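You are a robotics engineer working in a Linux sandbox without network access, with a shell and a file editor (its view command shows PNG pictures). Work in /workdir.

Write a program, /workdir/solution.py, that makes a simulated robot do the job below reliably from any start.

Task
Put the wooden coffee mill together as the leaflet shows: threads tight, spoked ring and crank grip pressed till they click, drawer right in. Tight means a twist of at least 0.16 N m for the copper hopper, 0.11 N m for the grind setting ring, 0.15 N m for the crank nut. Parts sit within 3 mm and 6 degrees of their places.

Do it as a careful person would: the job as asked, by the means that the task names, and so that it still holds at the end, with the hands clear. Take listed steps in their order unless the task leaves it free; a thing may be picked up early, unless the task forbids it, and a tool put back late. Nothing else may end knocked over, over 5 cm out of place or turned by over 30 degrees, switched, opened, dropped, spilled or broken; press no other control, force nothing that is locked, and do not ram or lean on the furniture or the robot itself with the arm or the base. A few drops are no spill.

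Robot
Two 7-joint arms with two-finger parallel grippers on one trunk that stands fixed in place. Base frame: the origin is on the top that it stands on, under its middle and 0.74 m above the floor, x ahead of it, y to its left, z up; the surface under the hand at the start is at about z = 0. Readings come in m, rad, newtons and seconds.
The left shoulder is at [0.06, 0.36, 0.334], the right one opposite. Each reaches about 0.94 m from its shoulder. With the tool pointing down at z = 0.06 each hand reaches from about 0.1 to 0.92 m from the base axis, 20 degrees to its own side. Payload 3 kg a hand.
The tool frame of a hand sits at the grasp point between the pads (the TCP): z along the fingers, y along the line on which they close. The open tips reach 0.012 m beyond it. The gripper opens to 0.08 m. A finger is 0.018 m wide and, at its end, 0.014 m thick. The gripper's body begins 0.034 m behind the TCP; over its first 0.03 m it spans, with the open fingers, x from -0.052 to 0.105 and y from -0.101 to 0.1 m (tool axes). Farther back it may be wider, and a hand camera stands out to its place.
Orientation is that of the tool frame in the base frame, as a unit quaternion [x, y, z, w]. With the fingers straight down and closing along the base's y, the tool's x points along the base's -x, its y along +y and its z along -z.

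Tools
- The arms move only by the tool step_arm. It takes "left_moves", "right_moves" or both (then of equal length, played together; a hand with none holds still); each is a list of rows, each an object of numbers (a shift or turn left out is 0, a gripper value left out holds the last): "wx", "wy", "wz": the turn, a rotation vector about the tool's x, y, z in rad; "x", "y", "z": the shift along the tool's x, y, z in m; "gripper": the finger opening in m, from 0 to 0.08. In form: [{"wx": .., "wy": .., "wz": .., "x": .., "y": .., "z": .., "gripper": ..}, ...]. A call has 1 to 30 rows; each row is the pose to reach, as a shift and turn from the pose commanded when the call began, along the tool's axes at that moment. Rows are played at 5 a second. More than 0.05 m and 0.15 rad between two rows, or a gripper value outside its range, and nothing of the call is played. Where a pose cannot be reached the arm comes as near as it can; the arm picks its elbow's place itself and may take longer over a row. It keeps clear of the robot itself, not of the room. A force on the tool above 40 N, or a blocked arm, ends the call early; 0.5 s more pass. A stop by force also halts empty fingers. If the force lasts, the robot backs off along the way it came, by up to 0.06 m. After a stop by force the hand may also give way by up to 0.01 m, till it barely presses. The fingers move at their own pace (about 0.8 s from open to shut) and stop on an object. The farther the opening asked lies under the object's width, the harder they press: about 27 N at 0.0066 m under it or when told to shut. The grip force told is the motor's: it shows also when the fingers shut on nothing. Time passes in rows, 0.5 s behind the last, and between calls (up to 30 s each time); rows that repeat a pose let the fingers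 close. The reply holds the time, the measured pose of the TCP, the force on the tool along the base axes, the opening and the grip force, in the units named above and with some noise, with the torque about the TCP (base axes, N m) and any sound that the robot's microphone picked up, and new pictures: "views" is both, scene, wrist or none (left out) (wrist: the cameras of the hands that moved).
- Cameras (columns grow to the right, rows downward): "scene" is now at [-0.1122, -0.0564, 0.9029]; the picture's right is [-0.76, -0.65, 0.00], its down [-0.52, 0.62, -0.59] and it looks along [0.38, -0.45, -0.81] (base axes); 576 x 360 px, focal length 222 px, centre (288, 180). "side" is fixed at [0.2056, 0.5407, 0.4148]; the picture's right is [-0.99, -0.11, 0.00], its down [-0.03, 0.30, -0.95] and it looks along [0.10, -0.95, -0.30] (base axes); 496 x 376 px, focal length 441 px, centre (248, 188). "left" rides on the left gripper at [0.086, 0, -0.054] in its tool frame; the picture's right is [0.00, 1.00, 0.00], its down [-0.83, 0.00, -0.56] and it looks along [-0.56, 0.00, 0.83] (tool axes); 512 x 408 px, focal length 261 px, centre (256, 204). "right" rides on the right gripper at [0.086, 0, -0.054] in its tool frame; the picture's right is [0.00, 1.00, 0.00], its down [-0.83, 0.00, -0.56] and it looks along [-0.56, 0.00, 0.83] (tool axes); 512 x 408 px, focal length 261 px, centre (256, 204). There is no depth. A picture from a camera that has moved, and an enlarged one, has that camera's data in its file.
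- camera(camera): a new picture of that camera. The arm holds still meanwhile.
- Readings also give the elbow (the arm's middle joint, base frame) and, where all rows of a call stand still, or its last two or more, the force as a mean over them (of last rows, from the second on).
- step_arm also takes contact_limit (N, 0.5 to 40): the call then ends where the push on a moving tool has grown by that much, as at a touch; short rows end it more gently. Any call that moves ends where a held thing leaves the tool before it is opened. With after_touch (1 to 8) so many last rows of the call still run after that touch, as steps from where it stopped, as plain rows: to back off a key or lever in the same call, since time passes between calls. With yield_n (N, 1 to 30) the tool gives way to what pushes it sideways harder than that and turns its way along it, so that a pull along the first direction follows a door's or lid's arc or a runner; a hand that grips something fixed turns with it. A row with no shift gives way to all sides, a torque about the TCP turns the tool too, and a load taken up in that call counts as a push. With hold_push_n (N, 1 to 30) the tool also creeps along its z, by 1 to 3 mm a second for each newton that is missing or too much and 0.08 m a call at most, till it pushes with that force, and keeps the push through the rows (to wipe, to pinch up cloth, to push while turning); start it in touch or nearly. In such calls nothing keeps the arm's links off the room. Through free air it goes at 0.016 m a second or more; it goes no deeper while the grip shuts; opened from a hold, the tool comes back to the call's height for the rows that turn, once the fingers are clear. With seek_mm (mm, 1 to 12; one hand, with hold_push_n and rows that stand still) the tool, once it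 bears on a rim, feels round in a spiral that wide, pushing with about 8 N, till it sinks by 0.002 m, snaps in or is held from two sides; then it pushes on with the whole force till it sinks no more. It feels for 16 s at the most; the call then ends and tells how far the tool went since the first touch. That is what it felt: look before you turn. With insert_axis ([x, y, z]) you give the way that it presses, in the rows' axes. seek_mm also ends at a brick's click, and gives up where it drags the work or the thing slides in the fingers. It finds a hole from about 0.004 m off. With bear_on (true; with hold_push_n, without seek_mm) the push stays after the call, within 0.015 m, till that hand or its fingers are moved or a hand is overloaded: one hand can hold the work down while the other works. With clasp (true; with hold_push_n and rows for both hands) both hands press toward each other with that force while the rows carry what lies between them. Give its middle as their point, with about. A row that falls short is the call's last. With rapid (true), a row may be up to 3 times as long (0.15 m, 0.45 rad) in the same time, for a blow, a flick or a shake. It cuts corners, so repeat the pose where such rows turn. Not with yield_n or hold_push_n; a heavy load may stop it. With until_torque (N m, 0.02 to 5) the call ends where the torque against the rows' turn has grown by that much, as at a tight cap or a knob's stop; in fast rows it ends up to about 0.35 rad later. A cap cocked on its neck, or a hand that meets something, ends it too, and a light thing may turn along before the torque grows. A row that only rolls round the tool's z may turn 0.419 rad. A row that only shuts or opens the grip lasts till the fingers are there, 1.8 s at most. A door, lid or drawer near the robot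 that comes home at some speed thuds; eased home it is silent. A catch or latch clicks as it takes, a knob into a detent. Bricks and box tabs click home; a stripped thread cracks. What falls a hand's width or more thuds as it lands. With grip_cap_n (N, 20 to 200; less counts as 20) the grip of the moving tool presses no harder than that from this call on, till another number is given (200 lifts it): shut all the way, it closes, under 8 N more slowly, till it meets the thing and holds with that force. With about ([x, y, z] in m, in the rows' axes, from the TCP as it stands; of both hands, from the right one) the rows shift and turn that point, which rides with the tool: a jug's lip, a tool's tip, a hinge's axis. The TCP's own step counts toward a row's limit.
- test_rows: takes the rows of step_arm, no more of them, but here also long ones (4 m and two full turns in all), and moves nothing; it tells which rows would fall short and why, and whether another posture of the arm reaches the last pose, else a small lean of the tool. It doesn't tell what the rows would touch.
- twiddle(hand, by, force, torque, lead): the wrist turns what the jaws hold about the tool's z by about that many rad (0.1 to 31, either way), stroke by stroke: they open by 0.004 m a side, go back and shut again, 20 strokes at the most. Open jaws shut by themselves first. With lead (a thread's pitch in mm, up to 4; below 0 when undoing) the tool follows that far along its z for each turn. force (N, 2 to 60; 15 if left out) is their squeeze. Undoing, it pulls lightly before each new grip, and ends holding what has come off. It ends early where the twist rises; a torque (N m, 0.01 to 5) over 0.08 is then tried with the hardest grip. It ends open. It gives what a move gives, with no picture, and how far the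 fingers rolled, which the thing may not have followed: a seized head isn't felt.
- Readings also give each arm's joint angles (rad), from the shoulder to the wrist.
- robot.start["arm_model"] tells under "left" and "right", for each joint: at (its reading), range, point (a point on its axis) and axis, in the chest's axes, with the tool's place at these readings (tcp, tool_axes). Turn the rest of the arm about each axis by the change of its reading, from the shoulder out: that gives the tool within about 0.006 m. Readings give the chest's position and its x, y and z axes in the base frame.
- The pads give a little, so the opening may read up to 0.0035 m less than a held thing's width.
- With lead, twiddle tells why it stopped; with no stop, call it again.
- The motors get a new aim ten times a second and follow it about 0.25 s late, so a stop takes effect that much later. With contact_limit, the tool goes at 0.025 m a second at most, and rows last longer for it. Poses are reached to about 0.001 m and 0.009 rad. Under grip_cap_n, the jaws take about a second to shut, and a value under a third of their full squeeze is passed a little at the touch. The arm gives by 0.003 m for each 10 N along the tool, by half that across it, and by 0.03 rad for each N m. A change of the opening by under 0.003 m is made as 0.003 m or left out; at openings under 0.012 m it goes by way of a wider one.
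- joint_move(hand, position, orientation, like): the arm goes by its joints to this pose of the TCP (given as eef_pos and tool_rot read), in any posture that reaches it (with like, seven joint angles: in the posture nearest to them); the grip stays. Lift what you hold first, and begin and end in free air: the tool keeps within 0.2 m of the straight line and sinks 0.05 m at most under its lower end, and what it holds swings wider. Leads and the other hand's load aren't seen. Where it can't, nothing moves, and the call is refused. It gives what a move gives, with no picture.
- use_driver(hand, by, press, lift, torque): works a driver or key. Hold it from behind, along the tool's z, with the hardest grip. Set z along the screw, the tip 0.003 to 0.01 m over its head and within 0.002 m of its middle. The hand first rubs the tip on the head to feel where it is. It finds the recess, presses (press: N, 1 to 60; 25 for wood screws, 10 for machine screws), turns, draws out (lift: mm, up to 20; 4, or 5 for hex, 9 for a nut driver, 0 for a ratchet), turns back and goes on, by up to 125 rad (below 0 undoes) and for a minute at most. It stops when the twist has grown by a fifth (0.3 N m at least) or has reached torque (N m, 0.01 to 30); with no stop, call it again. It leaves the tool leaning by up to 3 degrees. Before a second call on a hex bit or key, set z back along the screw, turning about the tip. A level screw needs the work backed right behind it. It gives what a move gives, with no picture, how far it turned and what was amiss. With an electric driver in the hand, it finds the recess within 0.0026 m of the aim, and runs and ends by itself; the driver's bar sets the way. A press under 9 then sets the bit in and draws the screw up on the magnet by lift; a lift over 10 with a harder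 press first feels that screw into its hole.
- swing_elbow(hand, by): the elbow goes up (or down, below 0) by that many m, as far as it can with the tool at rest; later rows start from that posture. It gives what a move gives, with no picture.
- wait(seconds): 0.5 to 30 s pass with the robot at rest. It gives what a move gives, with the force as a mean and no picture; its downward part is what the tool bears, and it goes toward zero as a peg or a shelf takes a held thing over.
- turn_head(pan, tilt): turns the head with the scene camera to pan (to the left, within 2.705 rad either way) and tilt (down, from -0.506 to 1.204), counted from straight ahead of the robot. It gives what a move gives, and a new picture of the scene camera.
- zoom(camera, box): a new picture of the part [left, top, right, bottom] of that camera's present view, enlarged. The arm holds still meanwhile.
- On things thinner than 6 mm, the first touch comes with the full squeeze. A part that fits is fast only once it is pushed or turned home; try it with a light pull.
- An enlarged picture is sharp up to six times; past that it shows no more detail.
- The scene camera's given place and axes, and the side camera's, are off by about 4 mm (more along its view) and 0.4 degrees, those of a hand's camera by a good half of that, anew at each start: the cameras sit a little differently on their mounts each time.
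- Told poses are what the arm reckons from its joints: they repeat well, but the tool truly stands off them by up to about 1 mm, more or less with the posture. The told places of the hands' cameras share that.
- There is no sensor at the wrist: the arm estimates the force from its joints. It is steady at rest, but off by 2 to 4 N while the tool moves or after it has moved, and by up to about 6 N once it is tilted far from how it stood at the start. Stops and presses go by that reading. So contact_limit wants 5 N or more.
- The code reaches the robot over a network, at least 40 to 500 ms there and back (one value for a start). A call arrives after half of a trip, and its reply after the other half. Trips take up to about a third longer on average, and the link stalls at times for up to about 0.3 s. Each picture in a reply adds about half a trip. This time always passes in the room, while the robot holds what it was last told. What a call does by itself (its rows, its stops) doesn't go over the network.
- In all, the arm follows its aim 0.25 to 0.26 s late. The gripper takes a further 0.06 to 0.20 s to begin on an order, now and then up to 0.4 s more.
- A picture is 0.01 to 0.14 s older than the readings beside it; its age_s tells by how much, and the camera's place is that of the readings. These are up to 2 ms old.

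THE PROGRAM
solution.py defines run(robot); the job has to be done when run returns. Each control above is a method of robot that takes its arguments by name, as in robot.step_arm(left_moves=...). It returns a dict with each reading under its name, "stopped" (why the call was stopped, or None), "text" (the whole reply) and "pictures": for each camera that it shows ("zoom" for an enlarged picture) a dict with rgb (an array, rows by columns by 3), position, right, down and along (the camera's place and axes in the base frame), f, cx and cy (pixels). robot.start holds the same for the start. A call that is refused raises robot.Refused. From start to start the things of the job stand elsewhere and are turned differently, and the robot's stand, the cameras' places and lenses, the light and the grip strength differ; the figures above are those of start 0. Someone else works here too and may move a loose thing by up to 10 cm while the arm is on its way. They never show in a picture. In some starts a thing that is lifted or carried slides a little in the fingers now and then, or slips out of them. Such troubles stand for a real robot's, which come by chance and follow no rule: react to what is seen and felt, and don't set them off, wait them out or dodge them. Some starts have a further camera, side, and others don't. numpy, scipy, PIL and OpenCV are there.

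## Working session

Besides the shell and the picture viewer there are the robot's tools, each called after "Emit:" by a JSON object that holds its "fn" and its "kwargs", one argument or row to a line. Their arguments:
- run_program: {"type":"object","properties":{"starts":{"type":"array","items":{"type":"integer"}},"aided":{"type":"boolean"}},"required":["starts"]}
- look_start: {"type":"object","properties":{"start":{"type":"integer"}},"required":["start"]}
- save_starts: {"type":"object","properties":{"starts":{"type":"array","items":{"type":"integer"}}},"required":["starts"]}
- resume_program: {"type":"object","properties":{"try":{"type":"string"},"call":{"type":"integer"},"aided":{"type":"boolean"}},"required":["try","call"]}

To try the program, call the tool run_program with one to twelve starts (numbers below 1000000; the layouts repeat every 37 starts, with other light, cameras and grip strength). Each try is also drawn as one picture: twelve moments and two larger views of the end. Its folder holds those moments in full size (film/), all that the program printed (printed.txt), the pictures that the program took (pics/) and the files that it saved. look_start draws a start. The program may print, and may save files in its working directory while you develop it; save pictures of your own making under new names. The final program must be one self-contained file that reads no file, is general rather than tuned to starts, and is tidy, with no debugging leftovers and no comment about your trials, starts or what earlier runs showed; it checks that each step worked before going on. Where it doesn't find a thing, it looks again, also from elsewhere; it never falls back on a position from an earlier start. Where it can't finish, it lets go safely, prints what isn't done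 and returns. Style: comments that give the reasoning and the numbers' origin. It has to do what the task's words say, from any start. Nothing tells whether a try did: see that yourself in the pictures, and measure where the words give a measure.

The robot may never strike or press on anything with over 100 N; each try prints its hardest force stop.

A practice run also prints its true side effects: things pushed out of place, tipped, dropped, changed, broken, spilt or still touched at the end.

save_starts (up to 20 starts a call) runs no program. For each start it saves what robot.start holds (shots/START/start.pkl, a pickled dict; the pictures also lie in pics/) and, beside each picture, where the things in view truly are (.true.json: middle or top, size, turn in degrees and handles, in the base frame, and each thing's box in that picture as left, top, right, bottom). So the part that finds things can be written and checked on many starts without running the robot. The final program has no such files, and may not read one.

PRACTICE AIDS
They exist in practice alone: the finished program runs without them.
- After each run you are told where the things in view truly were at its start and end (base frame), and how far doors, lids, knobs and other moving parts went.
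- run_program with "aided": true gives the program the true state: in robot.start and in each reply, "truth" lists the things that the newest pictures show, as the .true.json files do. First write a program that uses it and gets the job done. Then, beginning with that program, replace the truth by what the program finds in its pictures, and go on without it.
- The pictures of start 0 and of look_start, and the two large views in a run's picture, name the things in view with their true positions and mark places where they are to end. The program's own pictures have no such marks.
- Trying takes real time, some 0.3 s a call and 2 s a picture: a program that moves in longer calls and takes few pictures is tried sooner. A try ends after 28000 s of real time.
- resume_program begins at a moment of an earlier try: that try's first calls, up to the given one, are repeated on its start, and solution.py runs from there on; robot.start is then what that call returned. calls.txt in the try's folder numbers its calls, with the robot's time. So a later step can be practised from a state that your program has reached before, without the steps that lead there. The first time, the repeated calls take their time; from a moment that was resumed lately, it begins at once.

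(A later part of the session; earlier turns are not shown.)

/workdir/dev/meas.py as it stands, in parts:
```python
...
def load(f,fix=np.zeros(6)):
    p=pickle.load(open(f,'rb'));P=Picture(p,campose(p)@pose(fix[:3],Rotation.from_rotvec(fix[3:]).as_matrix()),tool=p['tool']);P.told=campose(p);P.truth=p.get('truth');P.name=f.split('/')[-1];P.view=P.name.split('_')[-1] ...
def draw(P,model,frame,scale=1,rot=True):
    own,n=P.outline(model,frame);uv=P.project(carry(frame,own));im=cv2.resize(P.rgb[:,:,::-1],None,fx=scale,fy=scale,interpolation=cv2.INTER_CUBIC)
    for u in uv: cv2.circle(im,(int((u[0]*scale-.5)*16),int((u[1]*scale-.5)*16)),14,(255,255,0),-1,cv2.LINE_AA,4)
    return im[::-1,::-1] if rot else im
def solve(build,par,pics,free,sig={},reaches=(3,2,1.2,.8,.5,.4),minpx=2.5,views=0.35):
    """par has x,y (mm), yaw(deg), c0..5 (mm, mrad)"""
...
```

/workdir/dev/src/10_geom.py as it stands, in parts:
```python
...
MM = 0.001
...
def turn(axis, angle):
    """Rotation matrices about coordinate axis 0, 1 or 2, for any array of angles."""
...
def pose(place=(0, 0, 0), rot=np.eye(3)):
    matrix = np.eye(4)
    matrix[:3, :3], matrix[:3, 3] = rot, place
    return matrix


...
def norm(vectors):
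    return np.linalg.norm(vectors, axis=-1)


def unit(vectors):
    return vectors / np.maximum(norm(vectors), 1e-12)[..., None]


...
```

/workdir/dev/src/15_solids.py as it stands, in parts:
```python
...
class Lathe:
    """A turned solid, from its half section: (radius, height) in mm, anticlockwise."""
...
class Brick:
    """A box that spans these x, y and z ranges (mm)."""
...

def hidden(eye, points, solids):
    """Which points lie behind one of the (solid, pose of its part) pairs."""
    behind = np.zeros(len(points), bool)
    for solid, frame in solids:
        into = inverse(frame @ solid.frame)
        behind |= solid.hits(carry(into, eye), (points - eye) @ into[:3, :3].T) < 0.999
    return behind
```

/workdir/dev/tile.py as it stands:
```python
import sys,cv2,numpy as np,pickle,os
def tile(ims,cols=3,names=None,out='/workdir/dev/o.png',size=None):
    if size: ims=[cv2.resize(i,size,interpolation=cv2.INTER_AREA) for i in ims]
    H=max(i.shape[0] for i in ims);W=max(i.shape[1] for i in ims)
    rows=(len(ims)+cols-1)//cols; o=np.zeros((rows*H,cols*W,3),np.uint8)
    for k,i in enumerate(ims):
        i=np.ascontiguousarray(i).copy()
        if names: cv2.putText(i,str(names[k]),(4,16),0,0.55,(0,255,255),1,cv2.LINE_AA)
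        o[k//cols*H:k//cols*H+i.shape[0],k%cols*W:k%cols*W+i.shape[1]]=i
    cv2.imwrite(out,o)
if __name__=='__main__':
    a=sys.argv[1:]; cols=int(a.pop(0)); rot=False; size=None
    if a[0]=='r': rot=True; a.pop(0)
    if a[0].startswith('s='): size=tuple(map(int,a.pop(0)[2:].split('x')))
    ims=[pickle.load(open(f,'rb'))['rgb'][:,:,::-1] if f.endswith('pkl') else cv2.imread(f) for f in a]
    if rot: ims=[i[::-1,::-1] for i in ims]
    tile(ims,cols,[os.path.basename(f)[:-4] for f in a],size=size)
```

View /workdir/dev/o1.png

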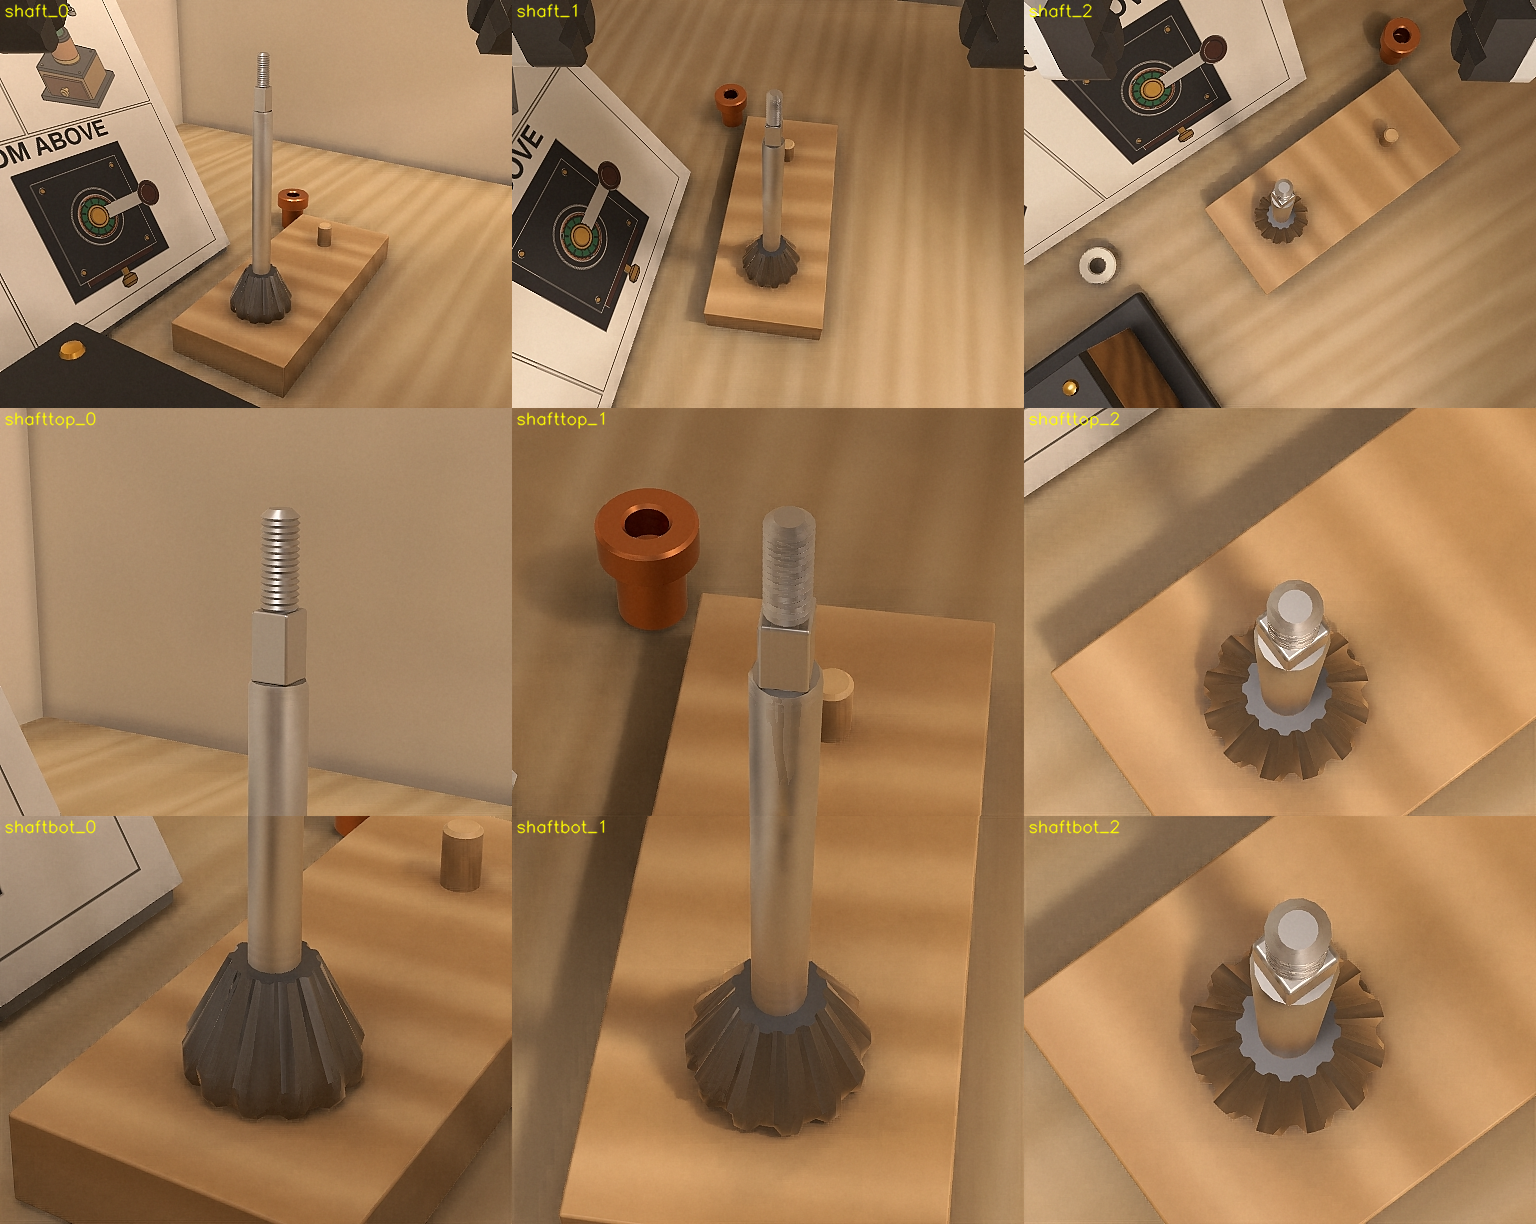

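View /workdir/dev/o2.png

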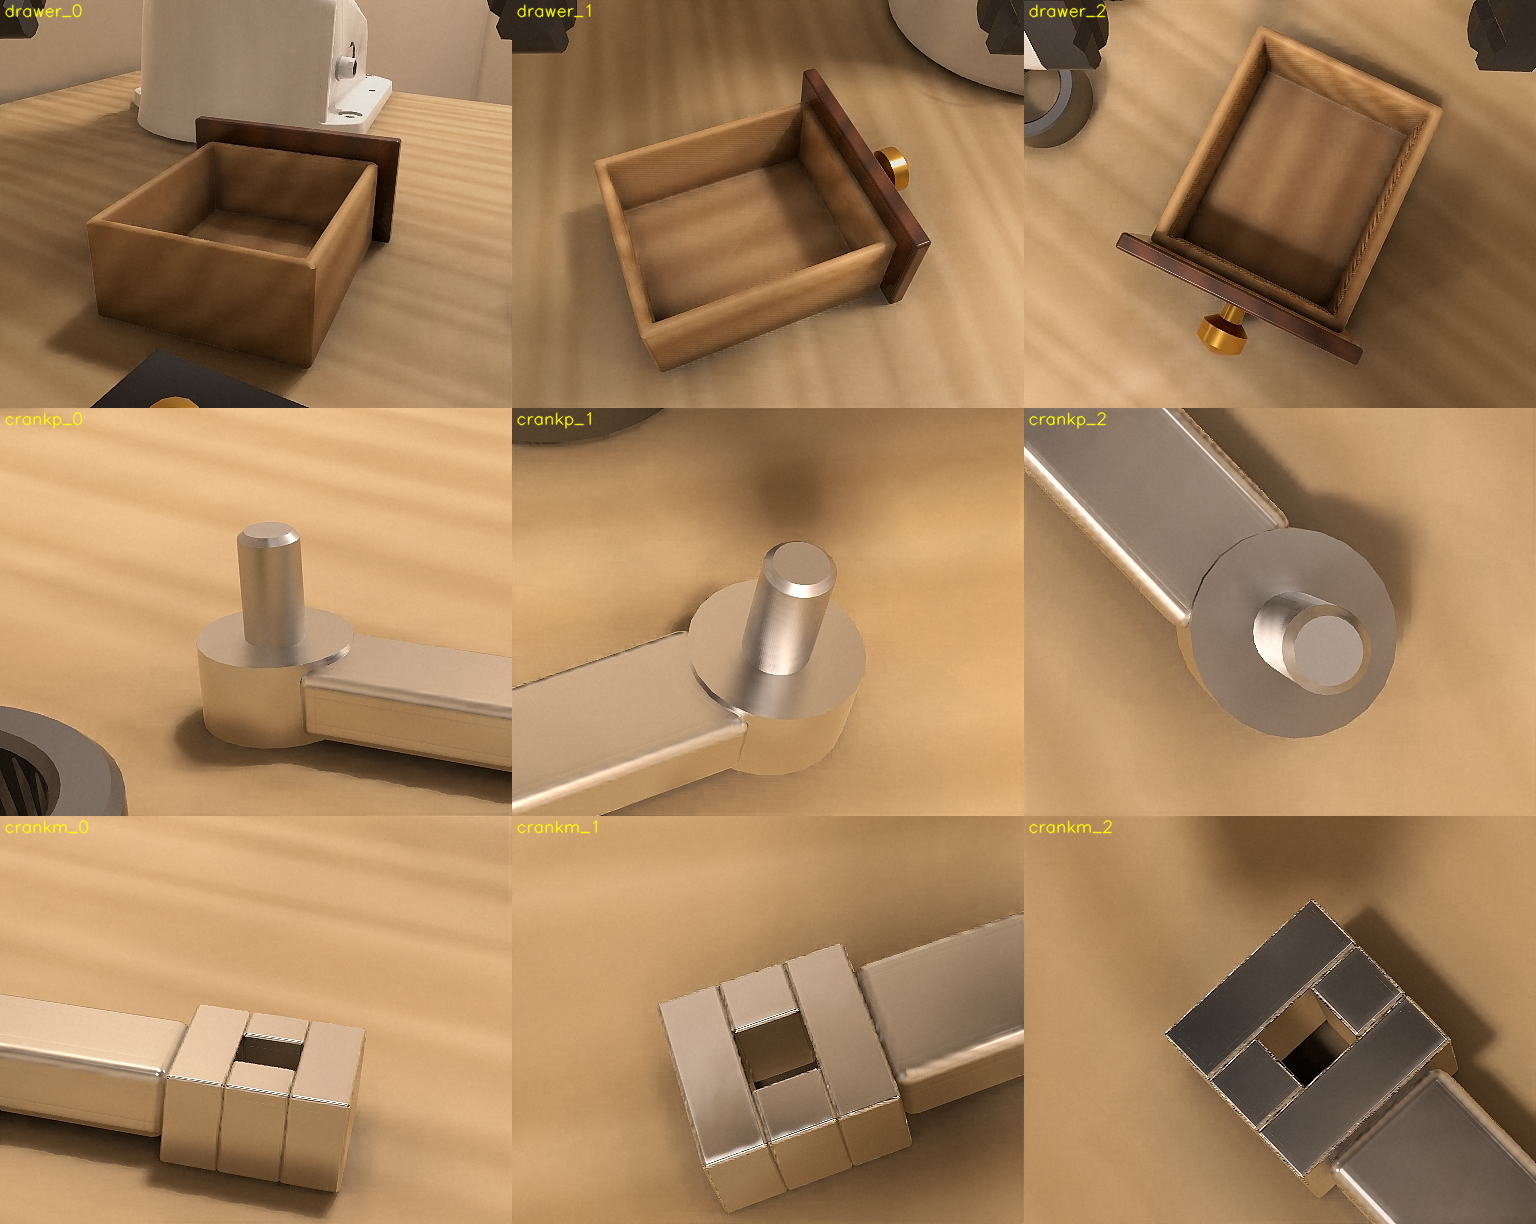

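```bash
cd /workdir; cat > dev/t2.py <<'EOF'
exec(open('dev/meas.py').read())
CAL=dict(c0=2.2,c1=-1.0,c2=.2,c3=-5,c4=-1.2,c5=-4.2)
def tube(ri,ro,z0,z1,c,ci=None):
    ci=c if ci is None else ci
    return [(ri+ci,z0),(ro-c,z0),(ro,z0+c),(ro,z1-c),(ro-c,z1),(ri+ci,z1),(ri,z1-ci),(ri,z0+ci)]
def rod(r,z0,z1,c): return [(0,z0),(r-c,z0),(r,z0+c),(r,z1-c),(r-c,z1),(0,z1)]
ims=[]
def go(name,build,par,fixed=(),extra=(),skip=(),rig=('x','y'),show=(0,2),pre=None):
    if len(sys.argv)>1 and name not in sys.argv[1:]: return
    pics=[load(f) for n in (name,)+extra for f in sorted(glob.glob(f'runs/008*/{n}_?.pkl')) if f.split('/')[-1][:-4] not in skip]
    t=pics[0].truth[name];free=[k for k in par if k not in fixed]
    p=dict(CAL,x=t['centre'][0]*1e3-.3,y=t['centre'][1]*1e3-1.2,yaw=t['yaw'],z=0);p.update(par)
    if pre: pre(p)
    print(name,t['centre'],t['yaw'])
    solve(build,p,pics,list(rig),reaches=(2.5,1.5,1))
    m,f=solve(build,p,pics,list(dict.fromkeys(list(rig)+free)),reaches=(1.5,1,.6,.4,.3))
    ims.extend(draw(pics[i],m,f,1) for i in show)
go('hopper',lambda p:[Lathe([(26,0),(p['ro']-p['c'],0),(p['ro'],p['c']),(p['ro'],p['h']-p['c']),(p['ro']-p['c'],p['h']),(p['ri']+p['ci'],p['h']),(p['ri'],p['h']-p['ci']),(p['ri'],p['z1']),(p['r2'],p['z2']),(p['r2'],20),(26,20)])],dict(ro=29.5,h=55,c=1,ri=25.5,ci=1,z1=32,r2=17,z2=23),fixed=('h',))
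go('spoked',lambda p:[Lathe(tube(p['ri'],p['ro'],p['z0'],p['z1'],p['c'])),Lathe(tube(p['ri']-.5,p['rs'],0,p['z0'],.5)),Lathe(tube(p['hi'],p['ho'],3,p['h'],p['hc']))],dict(ri=21.5,ro=29.5,z0=5,z1=12,c=.8,rs=25,hi=7.3,ho=11.3,h=20,hc=.8),fixed=('h',))
go('setting',lambda p:[Lathe(tube(p['ri'],p['ro'],p['z0'],p['h'],p['c'])),Lathe(tube(12,p['rk'],0,p['z0'],.5))],dict(ri=4.5,ro=19,z0=16,h=20,c=.8,rk=19.7),fixed=('h',))
go('nut',lambda p:[Lathe(rod(p['rf'],0,p['z0'],.3)),Lathe(rod(p['r'],p['z0'],p['z1'],.4)),Lathe([(0,p['z1']),(p['rd'],p['z1']),(p['rd']*.9,p['z1']+(p['h']-p['z1'])*.45),(p['rd']*.6,p['z1']+(p['h']-p['z1'])*.8),(0,p['h'])])],dict(rf=6,z0=4,r=12,z1=14,rd=8.5,h=18.5))
go('burr',lambda p:[Lathe(tube(p['ri'],p['ro'],0,p['h'],p['c'],p['ci']))],dict(ri=15,ro=21,h=20,c=1,ci=1),fixed=('h',))
go('bush',lambda p:[Lathe(tube(p['ri'],p['ro'],p['z0'],p['h'],p['c'])),Lathe(tube(p['ri'],p['rs'],0,p['z0'],.5))],dict(ri=4.3,ro=10,z0=16,h=23,c=.7,rs=7),fixed=('h',))
go('spacer',lambda p:[Lathe(tube(p['ri'],p['ro'],0,p['h'],p['c']))],dict(ri=4.3,ro=10,h=9,c=.7))
def grip(p):
    a=np.linspace(np.arcsin(p['rn']/p['R']),np.pi,7)[1:]
    zc=p['zn']+np.sqrt(p['R']**2-p['rn']**2)
    return [Lathe([(3,0),(p['rn']-.8,0),(p['rn'],.8),(p['rn'],p['zn'])]+[(max(p['R']*np.sin(k),0),zc-p['R']*np.cos(k)*p['e']) for k in a]+[(0,13),(3,13)],pose((0,0,-.0185)))]
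def gpre(p): p['yaw']=GY
GY=0
if ims: tile(ims,4)
EOF
time python3 dev/t2.py
```

```text
hopper [0.303, 0.1, 0.028] 143.0
x=302.60? y=98.09? | rms 0.171 views [-0.2  0.5  0.3 -0.4  0.1 -1.2  0.6 -0.6 -2.2]
x=302.26? y=98.73? ro=29.78 c=0.69 ri=26.10 ci=0.73 z1=31.02? r2=17.99 z2=21.83? | rms 0.064 views [-0.2 -0.2  0.8 -0.   0.3  0.   0.2 -0.  -0.7]
spoked [0.468, 0.141, 0.01] 149.0
x=468.05? y=139.73? | rms 0.185 views [-0.4  0.5 -1.   0.4  0.1 -1.5 -0.  -0.6 -1.9]
x=468.55? y=140.44? ri=22.25 ro=29.81 z0=4.84 z1=11.90 c=0.67 rs=25.64? hi=7.33 ho=11.67 hc=0.73 | rms 0.062 views [-0.8 -0.1 -0.4  0.4 -0.  -0.1  0.4  0.1 -0.2]
setting [0.282, -0.114, 0.01] -78.0
x=281.79? y=-115.34? | rms 0.181 views [ 0.  -0.8 -1.1  0.  -0.1 -0.8 -0.   0.9 -1.7]
x=281.96? y=-116.25? ri=4.38 ro=19.52 z0=16.28 c=0.71 rk=19.99 | rms 0.045 views [-0.1 -0.  -0.5  0.3 -0.1  0.5 -0.2  0.1 -0.4]
nut [0.458, -0.002, 0.009] -65.0
x=457.59? y=-3.13? | rms 0.181 views [ 0.2 -0.4 -1.2 -0.3 -0.1 -1.5  0.1  0.5 -0.7]
x=457.24? y=-3.46? rf=6.20? z0=4.35? r=12.29 z1=14.53? rd=8.68? h=19.92? | rms 0.055 views [ 0.3  0.2 -0.6 -0.1 -0.1 -0.1 -0.2 -0.1  0.2]
burr [0.213, -0.128, 0.01] -110.0
x=212.50? y=-129.51? | rms 0.087 views [-0.3 -0.1 -0.7 -0.2 -0.2 -0.5  0.5  0.3 -0.8]
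x=212.39? y=-129.50? ri=15.04 ro=21.11 c=1.00 ci=1.02 | rms 0.040 views [ 0.   0.2 -0.5 -0.4 -0.5 -0.1  0.3  0.3 -0.4]
bush [0.514, -0.381, 0.012] 107.0
x=513.29? y=-381.79? | rms 0.191 views [ 0.6 -0.2 -1.   0.3  0.1 -0.8 -1.   0.1 -0.2]
x=513.76? y=-381.56? ri=4.35 ro=10.06 z0=15.46 c=0.36 rs=6.94 | rms 0.063 views [-0.3 -0.2 -0.6  0.8  0.  -0.1 -0.6  0.2  0. ]
spacer [0.504, -0.177, 0.004] 96.0
x=503.63? y=-177.72? | rms 0.146 views [-0.3 -0.3 -0.8  0.1 -0.1 -0.7  0.3  0.4 -0.6]
x=503.94? y=-177.34? ri=4.41 ro=10.13 h=7.80 c=0.05 | rms 0.039 views [-0.3 -0.8 -1.7 -0.3  0.1 -0.2  0.6  0.7  0. ]
real	0m9.007s
user	0m8.743s
sys	0m0.224s
```

View /workdir/dev/o.png

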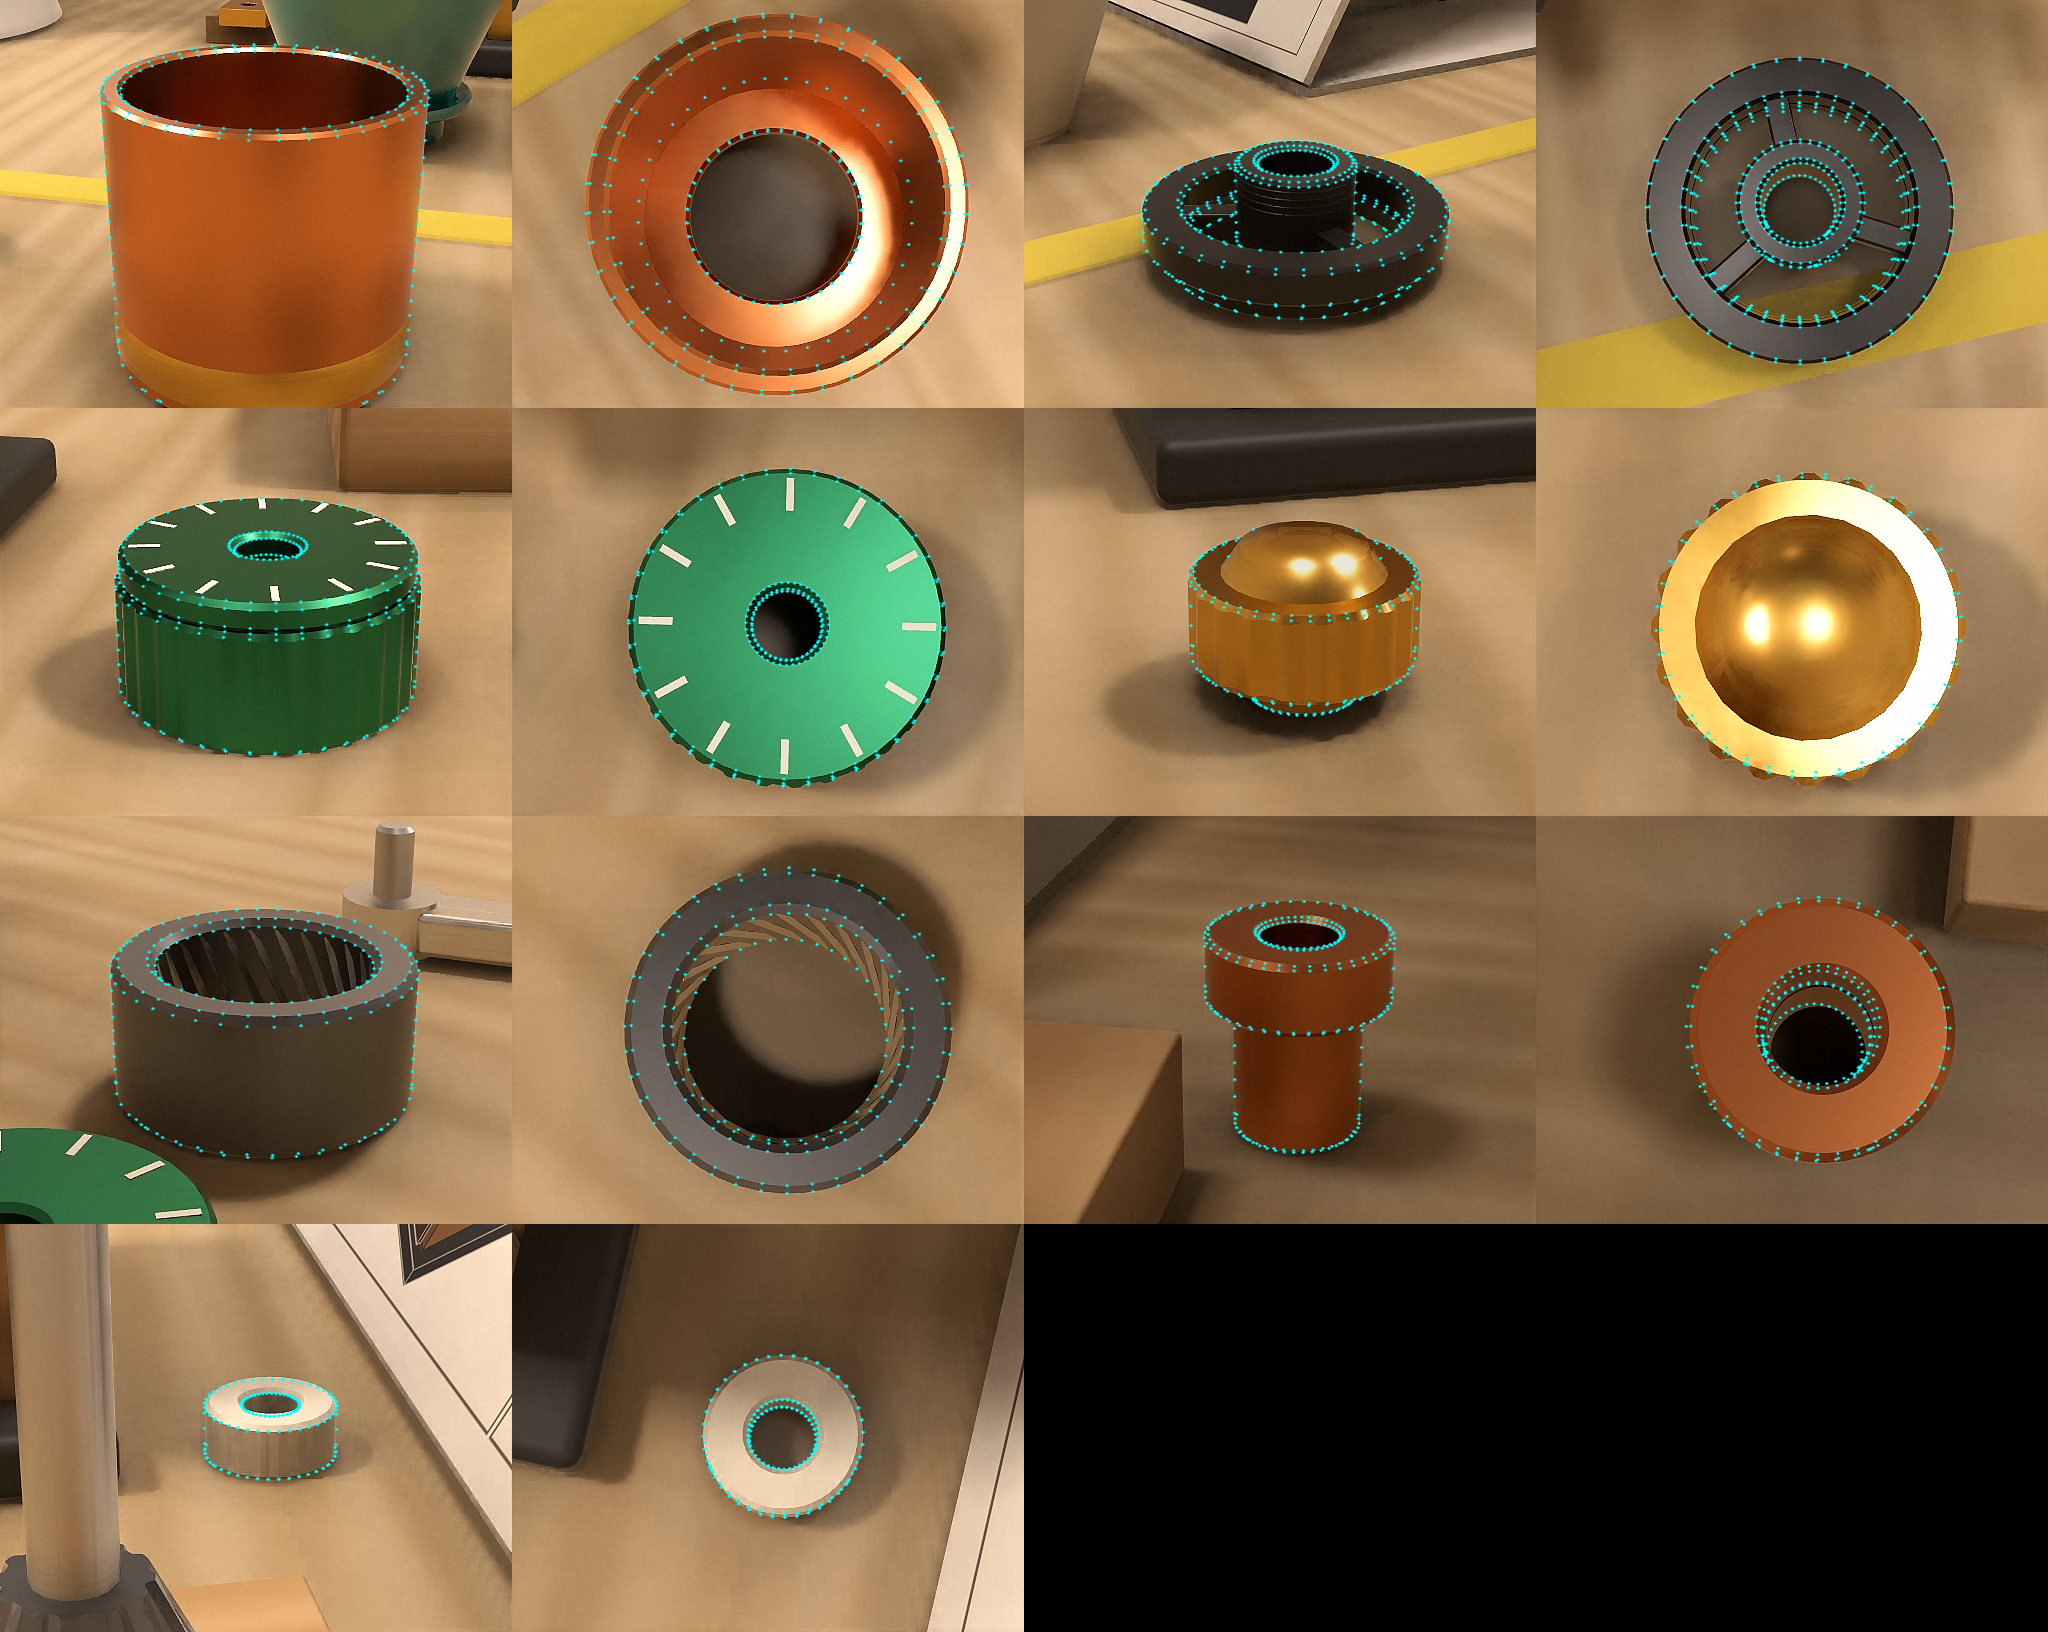

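```bash
cd /workdir; python3 - <<'EOF'
s=open('dev/src/15_solids.py').read()
s=s.replace('''def hidden(''','''class Ball:
    """A ball of this radius whose middle is at this height (mm)."""

    def __init__(self, radius, height, colour=None):
        self.radius, self.frame, self.colour = radius * MM, pose((0, 0, height * MM)), colour

    def edges(self, eye):
        across = unit(np.cross(eye, (0.3, 0.5, 0.8)))
        ring = np.c_[np.cos(Lathe.AROUND), np.sin(Lathe.AROUND)] @ [across, np.cross(unit(eye), across)]
        sine = self.radius / norm(eye)
        normals = ring * np.sqrt(1 - sine ** 2) + unit(eye) * sine
        return normals * self.radius, np.cross(ring, eye), normals

    def hits(self, eye, rays):
        square, linear = (rays ** 2).sum(1), rays @ eye
        under = linear ** 2 - square * (eye @ eye - self.radius ** 2)
        return np.where(under > 0, (-linear - np.sqrt(abs(under))) / square, np.inf)

    def skin(self):
        return unit(Brick((-1, 1), (-1, 1), (-1, 1)).skin()) * self.radius


def hidden(''')
open('dev/src/15_solids.py','w').write(s)
s=open('dev/t2.py').read()
s=s[:s.index("def grip(p):")]+'''
def grip(p):
    b=Ball(p['R'],p['zc']-18.5)
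    return [Lathe([(3,0),(p['rn']-.7,0),(p['rn'],.7),(p['rn'],p['zn']),(0,p['zn']),(0,13),(3,13)],pose((0,0,-.0185))),b]
go('grip',grip,dict(R=14.3,zc=23,rn=11,zn=15,tilt=84,z=13,yaw=float(os.environ.get('GY',135))),skip=('grip_0',),rig=('x','y','z','yaw'),show=(0,1))
def shaft(p):
    q=p['q']
    return [Lathe([(0,4),(4,4),(4,p['c0_']),(p['rc'],p['c0_']),(p['rc'],p['c1_']),(p['rt'],p['c2_']),(p['r'],p['c2_']),(p['r'],p['s0']),(0,p['s0'])]),Brick((-q,q),(-q,q),(p['s0'],p['s1'])),
       Lathe([(0,p['s1']),(p['m'],p['s1']),(p['m'],p['h']-.9),(p['m']-.9,p['h']),(0,p['h'])]),
       Brick((p['hx0'],p['hx1']),(-p['hy'],p['hy']),(0,p['hz'])),Lathe(rod(p['pr'],p['hz'],28,.3),pose((p['px']*MM,0,0)))]
go('shaft',shaft,dict(c0_=17,rc=13.6,c1_=22,rt=6.5,c2_=38,r=4,s0=106,s1=116,q=2.9,m=2.4,h=129,hx0=-31,hx1=99,hy=28,hz=16,pr=3.7,px=68),extra=('shafttop','shaftbot'),rig=('x','y','yaw'),show=(0,2,3,6),fixed=('h',))
def drawer(p):
    w,t,y0,y1,h=p['w'],p['t'],p['y0'],p['y1'],p['h']
    side=np.eye(4);side[:3,:3]=turn(0,np.pi/2);side[:3,3]=(0,p['f0']*MM,p['kz']*MM)
    return [Brick((-w,w),(y0,y1),(0,t)),Brick((-w,t-w),(y0,y1),(0,h)),Brick((w-t,w),(y0,y1),(0,h)),Brick((-w,w),(y1-t,y1),(0,h)),Brick((-w,w),(y0,y0+t),(0,h)),Brick((-p['fw'],p['fw']),(p['f0'],y0),(0,p['fh'])),
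      Lathe([(0,0),(p['k0'],0),(p['k0'],p['k1']),(p['kr'],p['k2']),(p['kr'],p['k3']),(5,p['k4']),(0,p['k4']+1)],side)]
go('drawer',drawer,dict(w=37,t=4,y0=-32,y1=57,h=38,fw=44,f0=-38,fh=44,kz=20,k0=4,k1=7,kr=9,k2=11,k3=15,k4=18),rig=('x','y','yaw'),show=(0,1,2))
def crank(p):
    a,b,h,c=p['a'],p['b'],p['h'],p['cx']
    return [Brick((c-a,c+a),(b,a),(0,h)),Brick((c-a,c+a),(-a,-b),(0,h)),Brick((c-a,c-b),(-a,a),(0,h)),Brick((c+b,c+a),(-a,a),(0,h)),Brick((c+a,p['px']-5),(-p['w'],p['w']),(p['z0'],p['z1'])),
      Lathe([(0,0),(p['r'],0),(p['r'],p['rz']),(p['pr'],p['rz']),(p['pr'],p['ph']-.7),(p['pr']-.7,p['ph']),(0,p['ph'])],pose((p['px']*MM,0,0)))]
go('crank',crank,dict(a=9,b=3.2,h=10,cx=-36,px=37,w=7,z0=1,z1=9,r=8,rz=10,pr=3,ph=23),extra=('crankp','crankm'),rig=('x','y','yaw'),show=(0,2,3,5,6,8),fixed=('cx',))
if ims: tile(ims,4,size=(448,357))
'''
open('dev/t2.py','w').write(s)
EOF
time python3 dev/t2.py grip shaft drawer crank
```

```text
grip [0.206, 0.114, 0.014] 135.0
x=205.33? y=112.57? z=12.20? yaw=134.03? | rms 0.224 views [ 0.2 -0.1  0.  -0.2  0.1 -0. ]
x=205.11? y=112.57? z=12.63? yaw=134.69? R=14.23 zc=23.19? rn=10.95 zn=15.00? tilt=84.25? | rms 0.052 views [ 0.1 -0.1  0.  -0.1  0.1 -0. ]
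shaft [0.469, -0.273, 0.066] -88.0
x=468.97? y=-274.48? yaw=-88.07 | rms 0.227 views [-0.2  1.1  0.5  0.1 -0.1  0.6  0.1 -1.   0.2]
x=468.62? y=-273.33? yaw=-87.98 c0_=17.96? rc=13.80 c1_=21.67? rt=6.59 c2_=37.75 r=3.97 s0=107.51 s1=116.46 q=2.62 m=2.47 hx0=-30.00 hx1=99.69? hy=27.92 hz=16.38 pr=3.78 px=69.94 | rms 0.082 views [ 0.1  1.   0.3 -0.  -0.3 -0.4 -0.  -0.7 -0.1]
drawer [0.231, -0.241, 0.022] -81.0
x=230.65? y=-241.64? yaw=-81.18 | rms 0.192 views [ 0.  -0.3  0.1 -0.2  0.2  0.2  0.1  0.1  0.2]
x=230.68? y=-241.37? yaw=-81.08 w=36.83 t=4.01 y0=-32.14? y1=57.09? h=37.68 fw=43.60 f0=-37.88? fh=44.54? kz=18.87? k0=4.05? k1=8.57? kr=9.01? k2=11.91? k3=15.61? k4=19.05? | rms 0.139 views [ 0.1 -0.2  0.  -0.1  0.1 -0.2 -0.   0.1  0.2]
crank [0.144, -0.103, 0.012] -78.0
x=142.97? y=-103.52? yaw=-78.59 | rms 0.190 views [ 0.2  1.   0.3  0.1 -1.2 -0.1 -0.3  0.2  0.1]
x=143.15? y=-103.43? yaw=-78.63 a=8.90 b=3.26 h=9.93 px=36.35 w=6.59 z0=1.30 z1=8.55 r=9.04 rz=10.03 pr=3.51 ph=23.03 | rms 0.060 views [-0.1  0.8 -0.1  0.1 -1.2  0.1 -0.   0.4 -0.2]
real	0m39.902s
user	0m38.482s
sys	0m0.413s
```

View /workdir/dev/o.png

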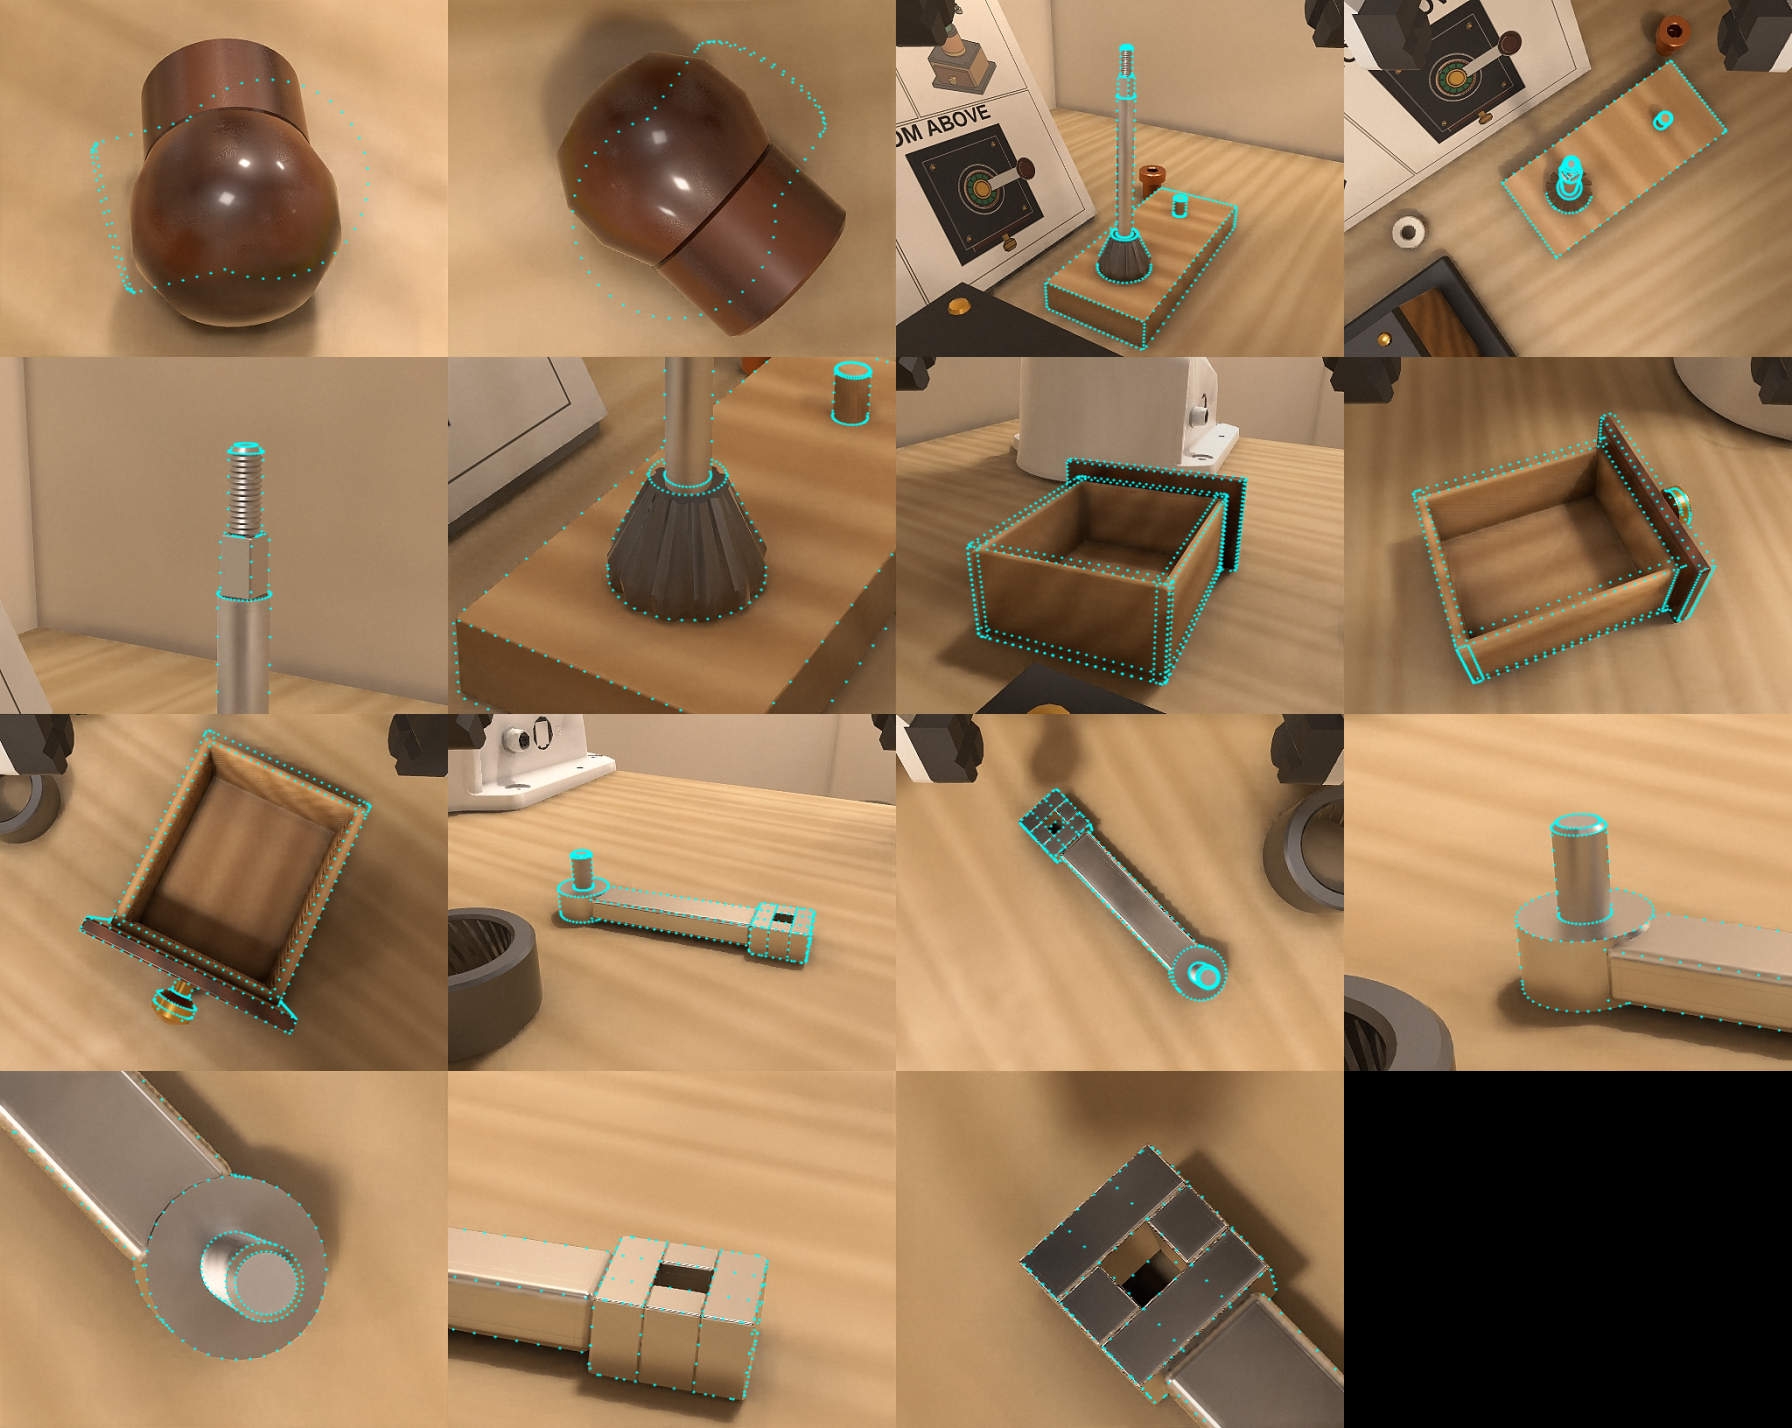

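```bash
cd /workdir; sed -i 's/dict(w=37,t=4,y0=-32,y1=57,h=38,fw=44,f0=-38,fh=44,kz=20/dict(w=37.3,t=4,y0=-32,y1=57,h=35,fw=44,f0=-38,fh=44,kz=19/' dev/t2.py; GY=55 python3 dev/t2.py grip drawer
```

```text
grip [0.206, 0.114, 0.014] 135.0
x=206.30? y=112.30? z=14.65? yaw=49.43? | rms 0.225 views [-0.4 -0.3  0.2  0.4  0.3 -0.2]
x=205.52? y=111.17? z=13.14? yaw=44.60? R=14.52 zc=24.39? rn=10.37 zn=15.00? tilt=84.91? | rms 0.062 views [-0.  -0.  -0.   0.   0.   0.1]
drawer [0.231, -0.241, 0.022] -81.0
x=230.53? y=-241.73? yaw=-81.16 | rms 0.200 views [ 0.  -0.2 -0.2 -0.2  0.2  0.4  0.2 -0.   0.5]
x=230.51? y=-241.32? yaw=-81.10 w=36.72 t=3.37 y0=-31.85? y1=56.46? h=34.60 fw=43.78 f0=-37.57? fh=43.97? kz=19.18? k0=3.97? k1=8.19? kr=9.00? k2=11.80? k3=15.42? k4=18.91? | rms 0.145 views [ 0.4 -0.2 -0.5 -0.5 -0.   0.3  0.1  0.3 -0.1]
```

View /workdir/dev/o.png

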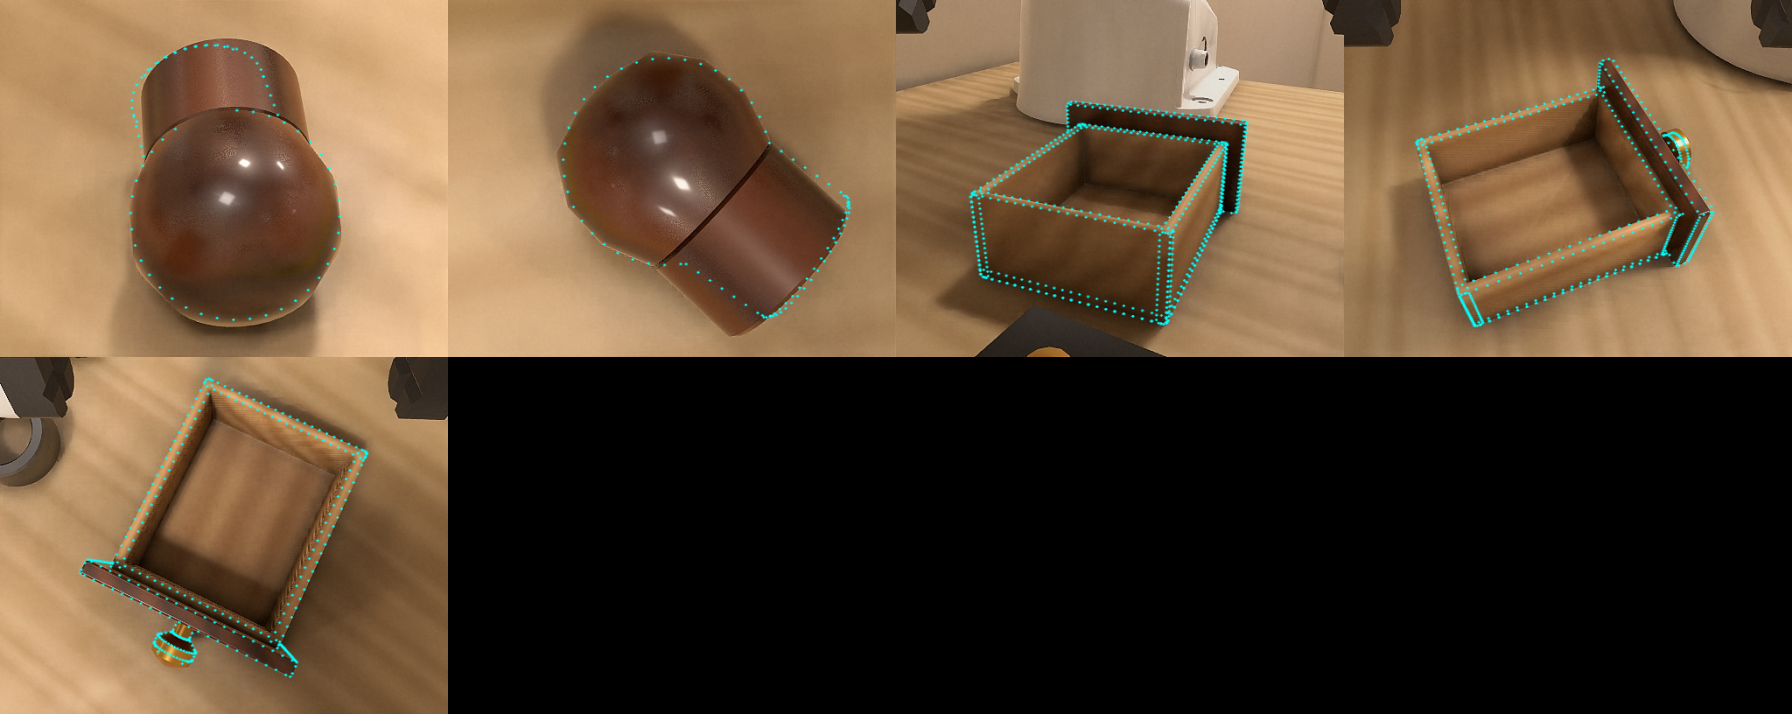

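```bash
cd /workdir; sed -i 's/dict(R=14.3,zc=23,rn=11,zn=15,tilt=84,z=13/dict(R=14.5,zc=23,rn=12,zn=15,tilt=84,z=13.5/' dev/t2.py; GY=33 python3 dev/t2.py grip; python3 - <<'EOF'
import cv2
a=cv2.imread('dev/o.png')[:357,:896]
b=cv2.imread('dev/leaf.png');print(b.shape)
cv2.imwrite('dev/o.png',a)
EOF
```

```text
grip [0.206, 0.114, 0.014] 135.0
x=206.14? y=112.61? z=14.53? yaw=36.11? | rms 0.149 views [-0.6 -0.2 -0.2  0.6  0.2  0.1]
x=205.57? y=112.20? z=13.16? yaw=36.13? R=14.53 zc=24.02? rn=12.12 zn=15.19 tilt=84.13? | rms 0.040 views [-0.1  0.  -0.   0.1 -0.   0.1]
(900, 1180, 3)
```

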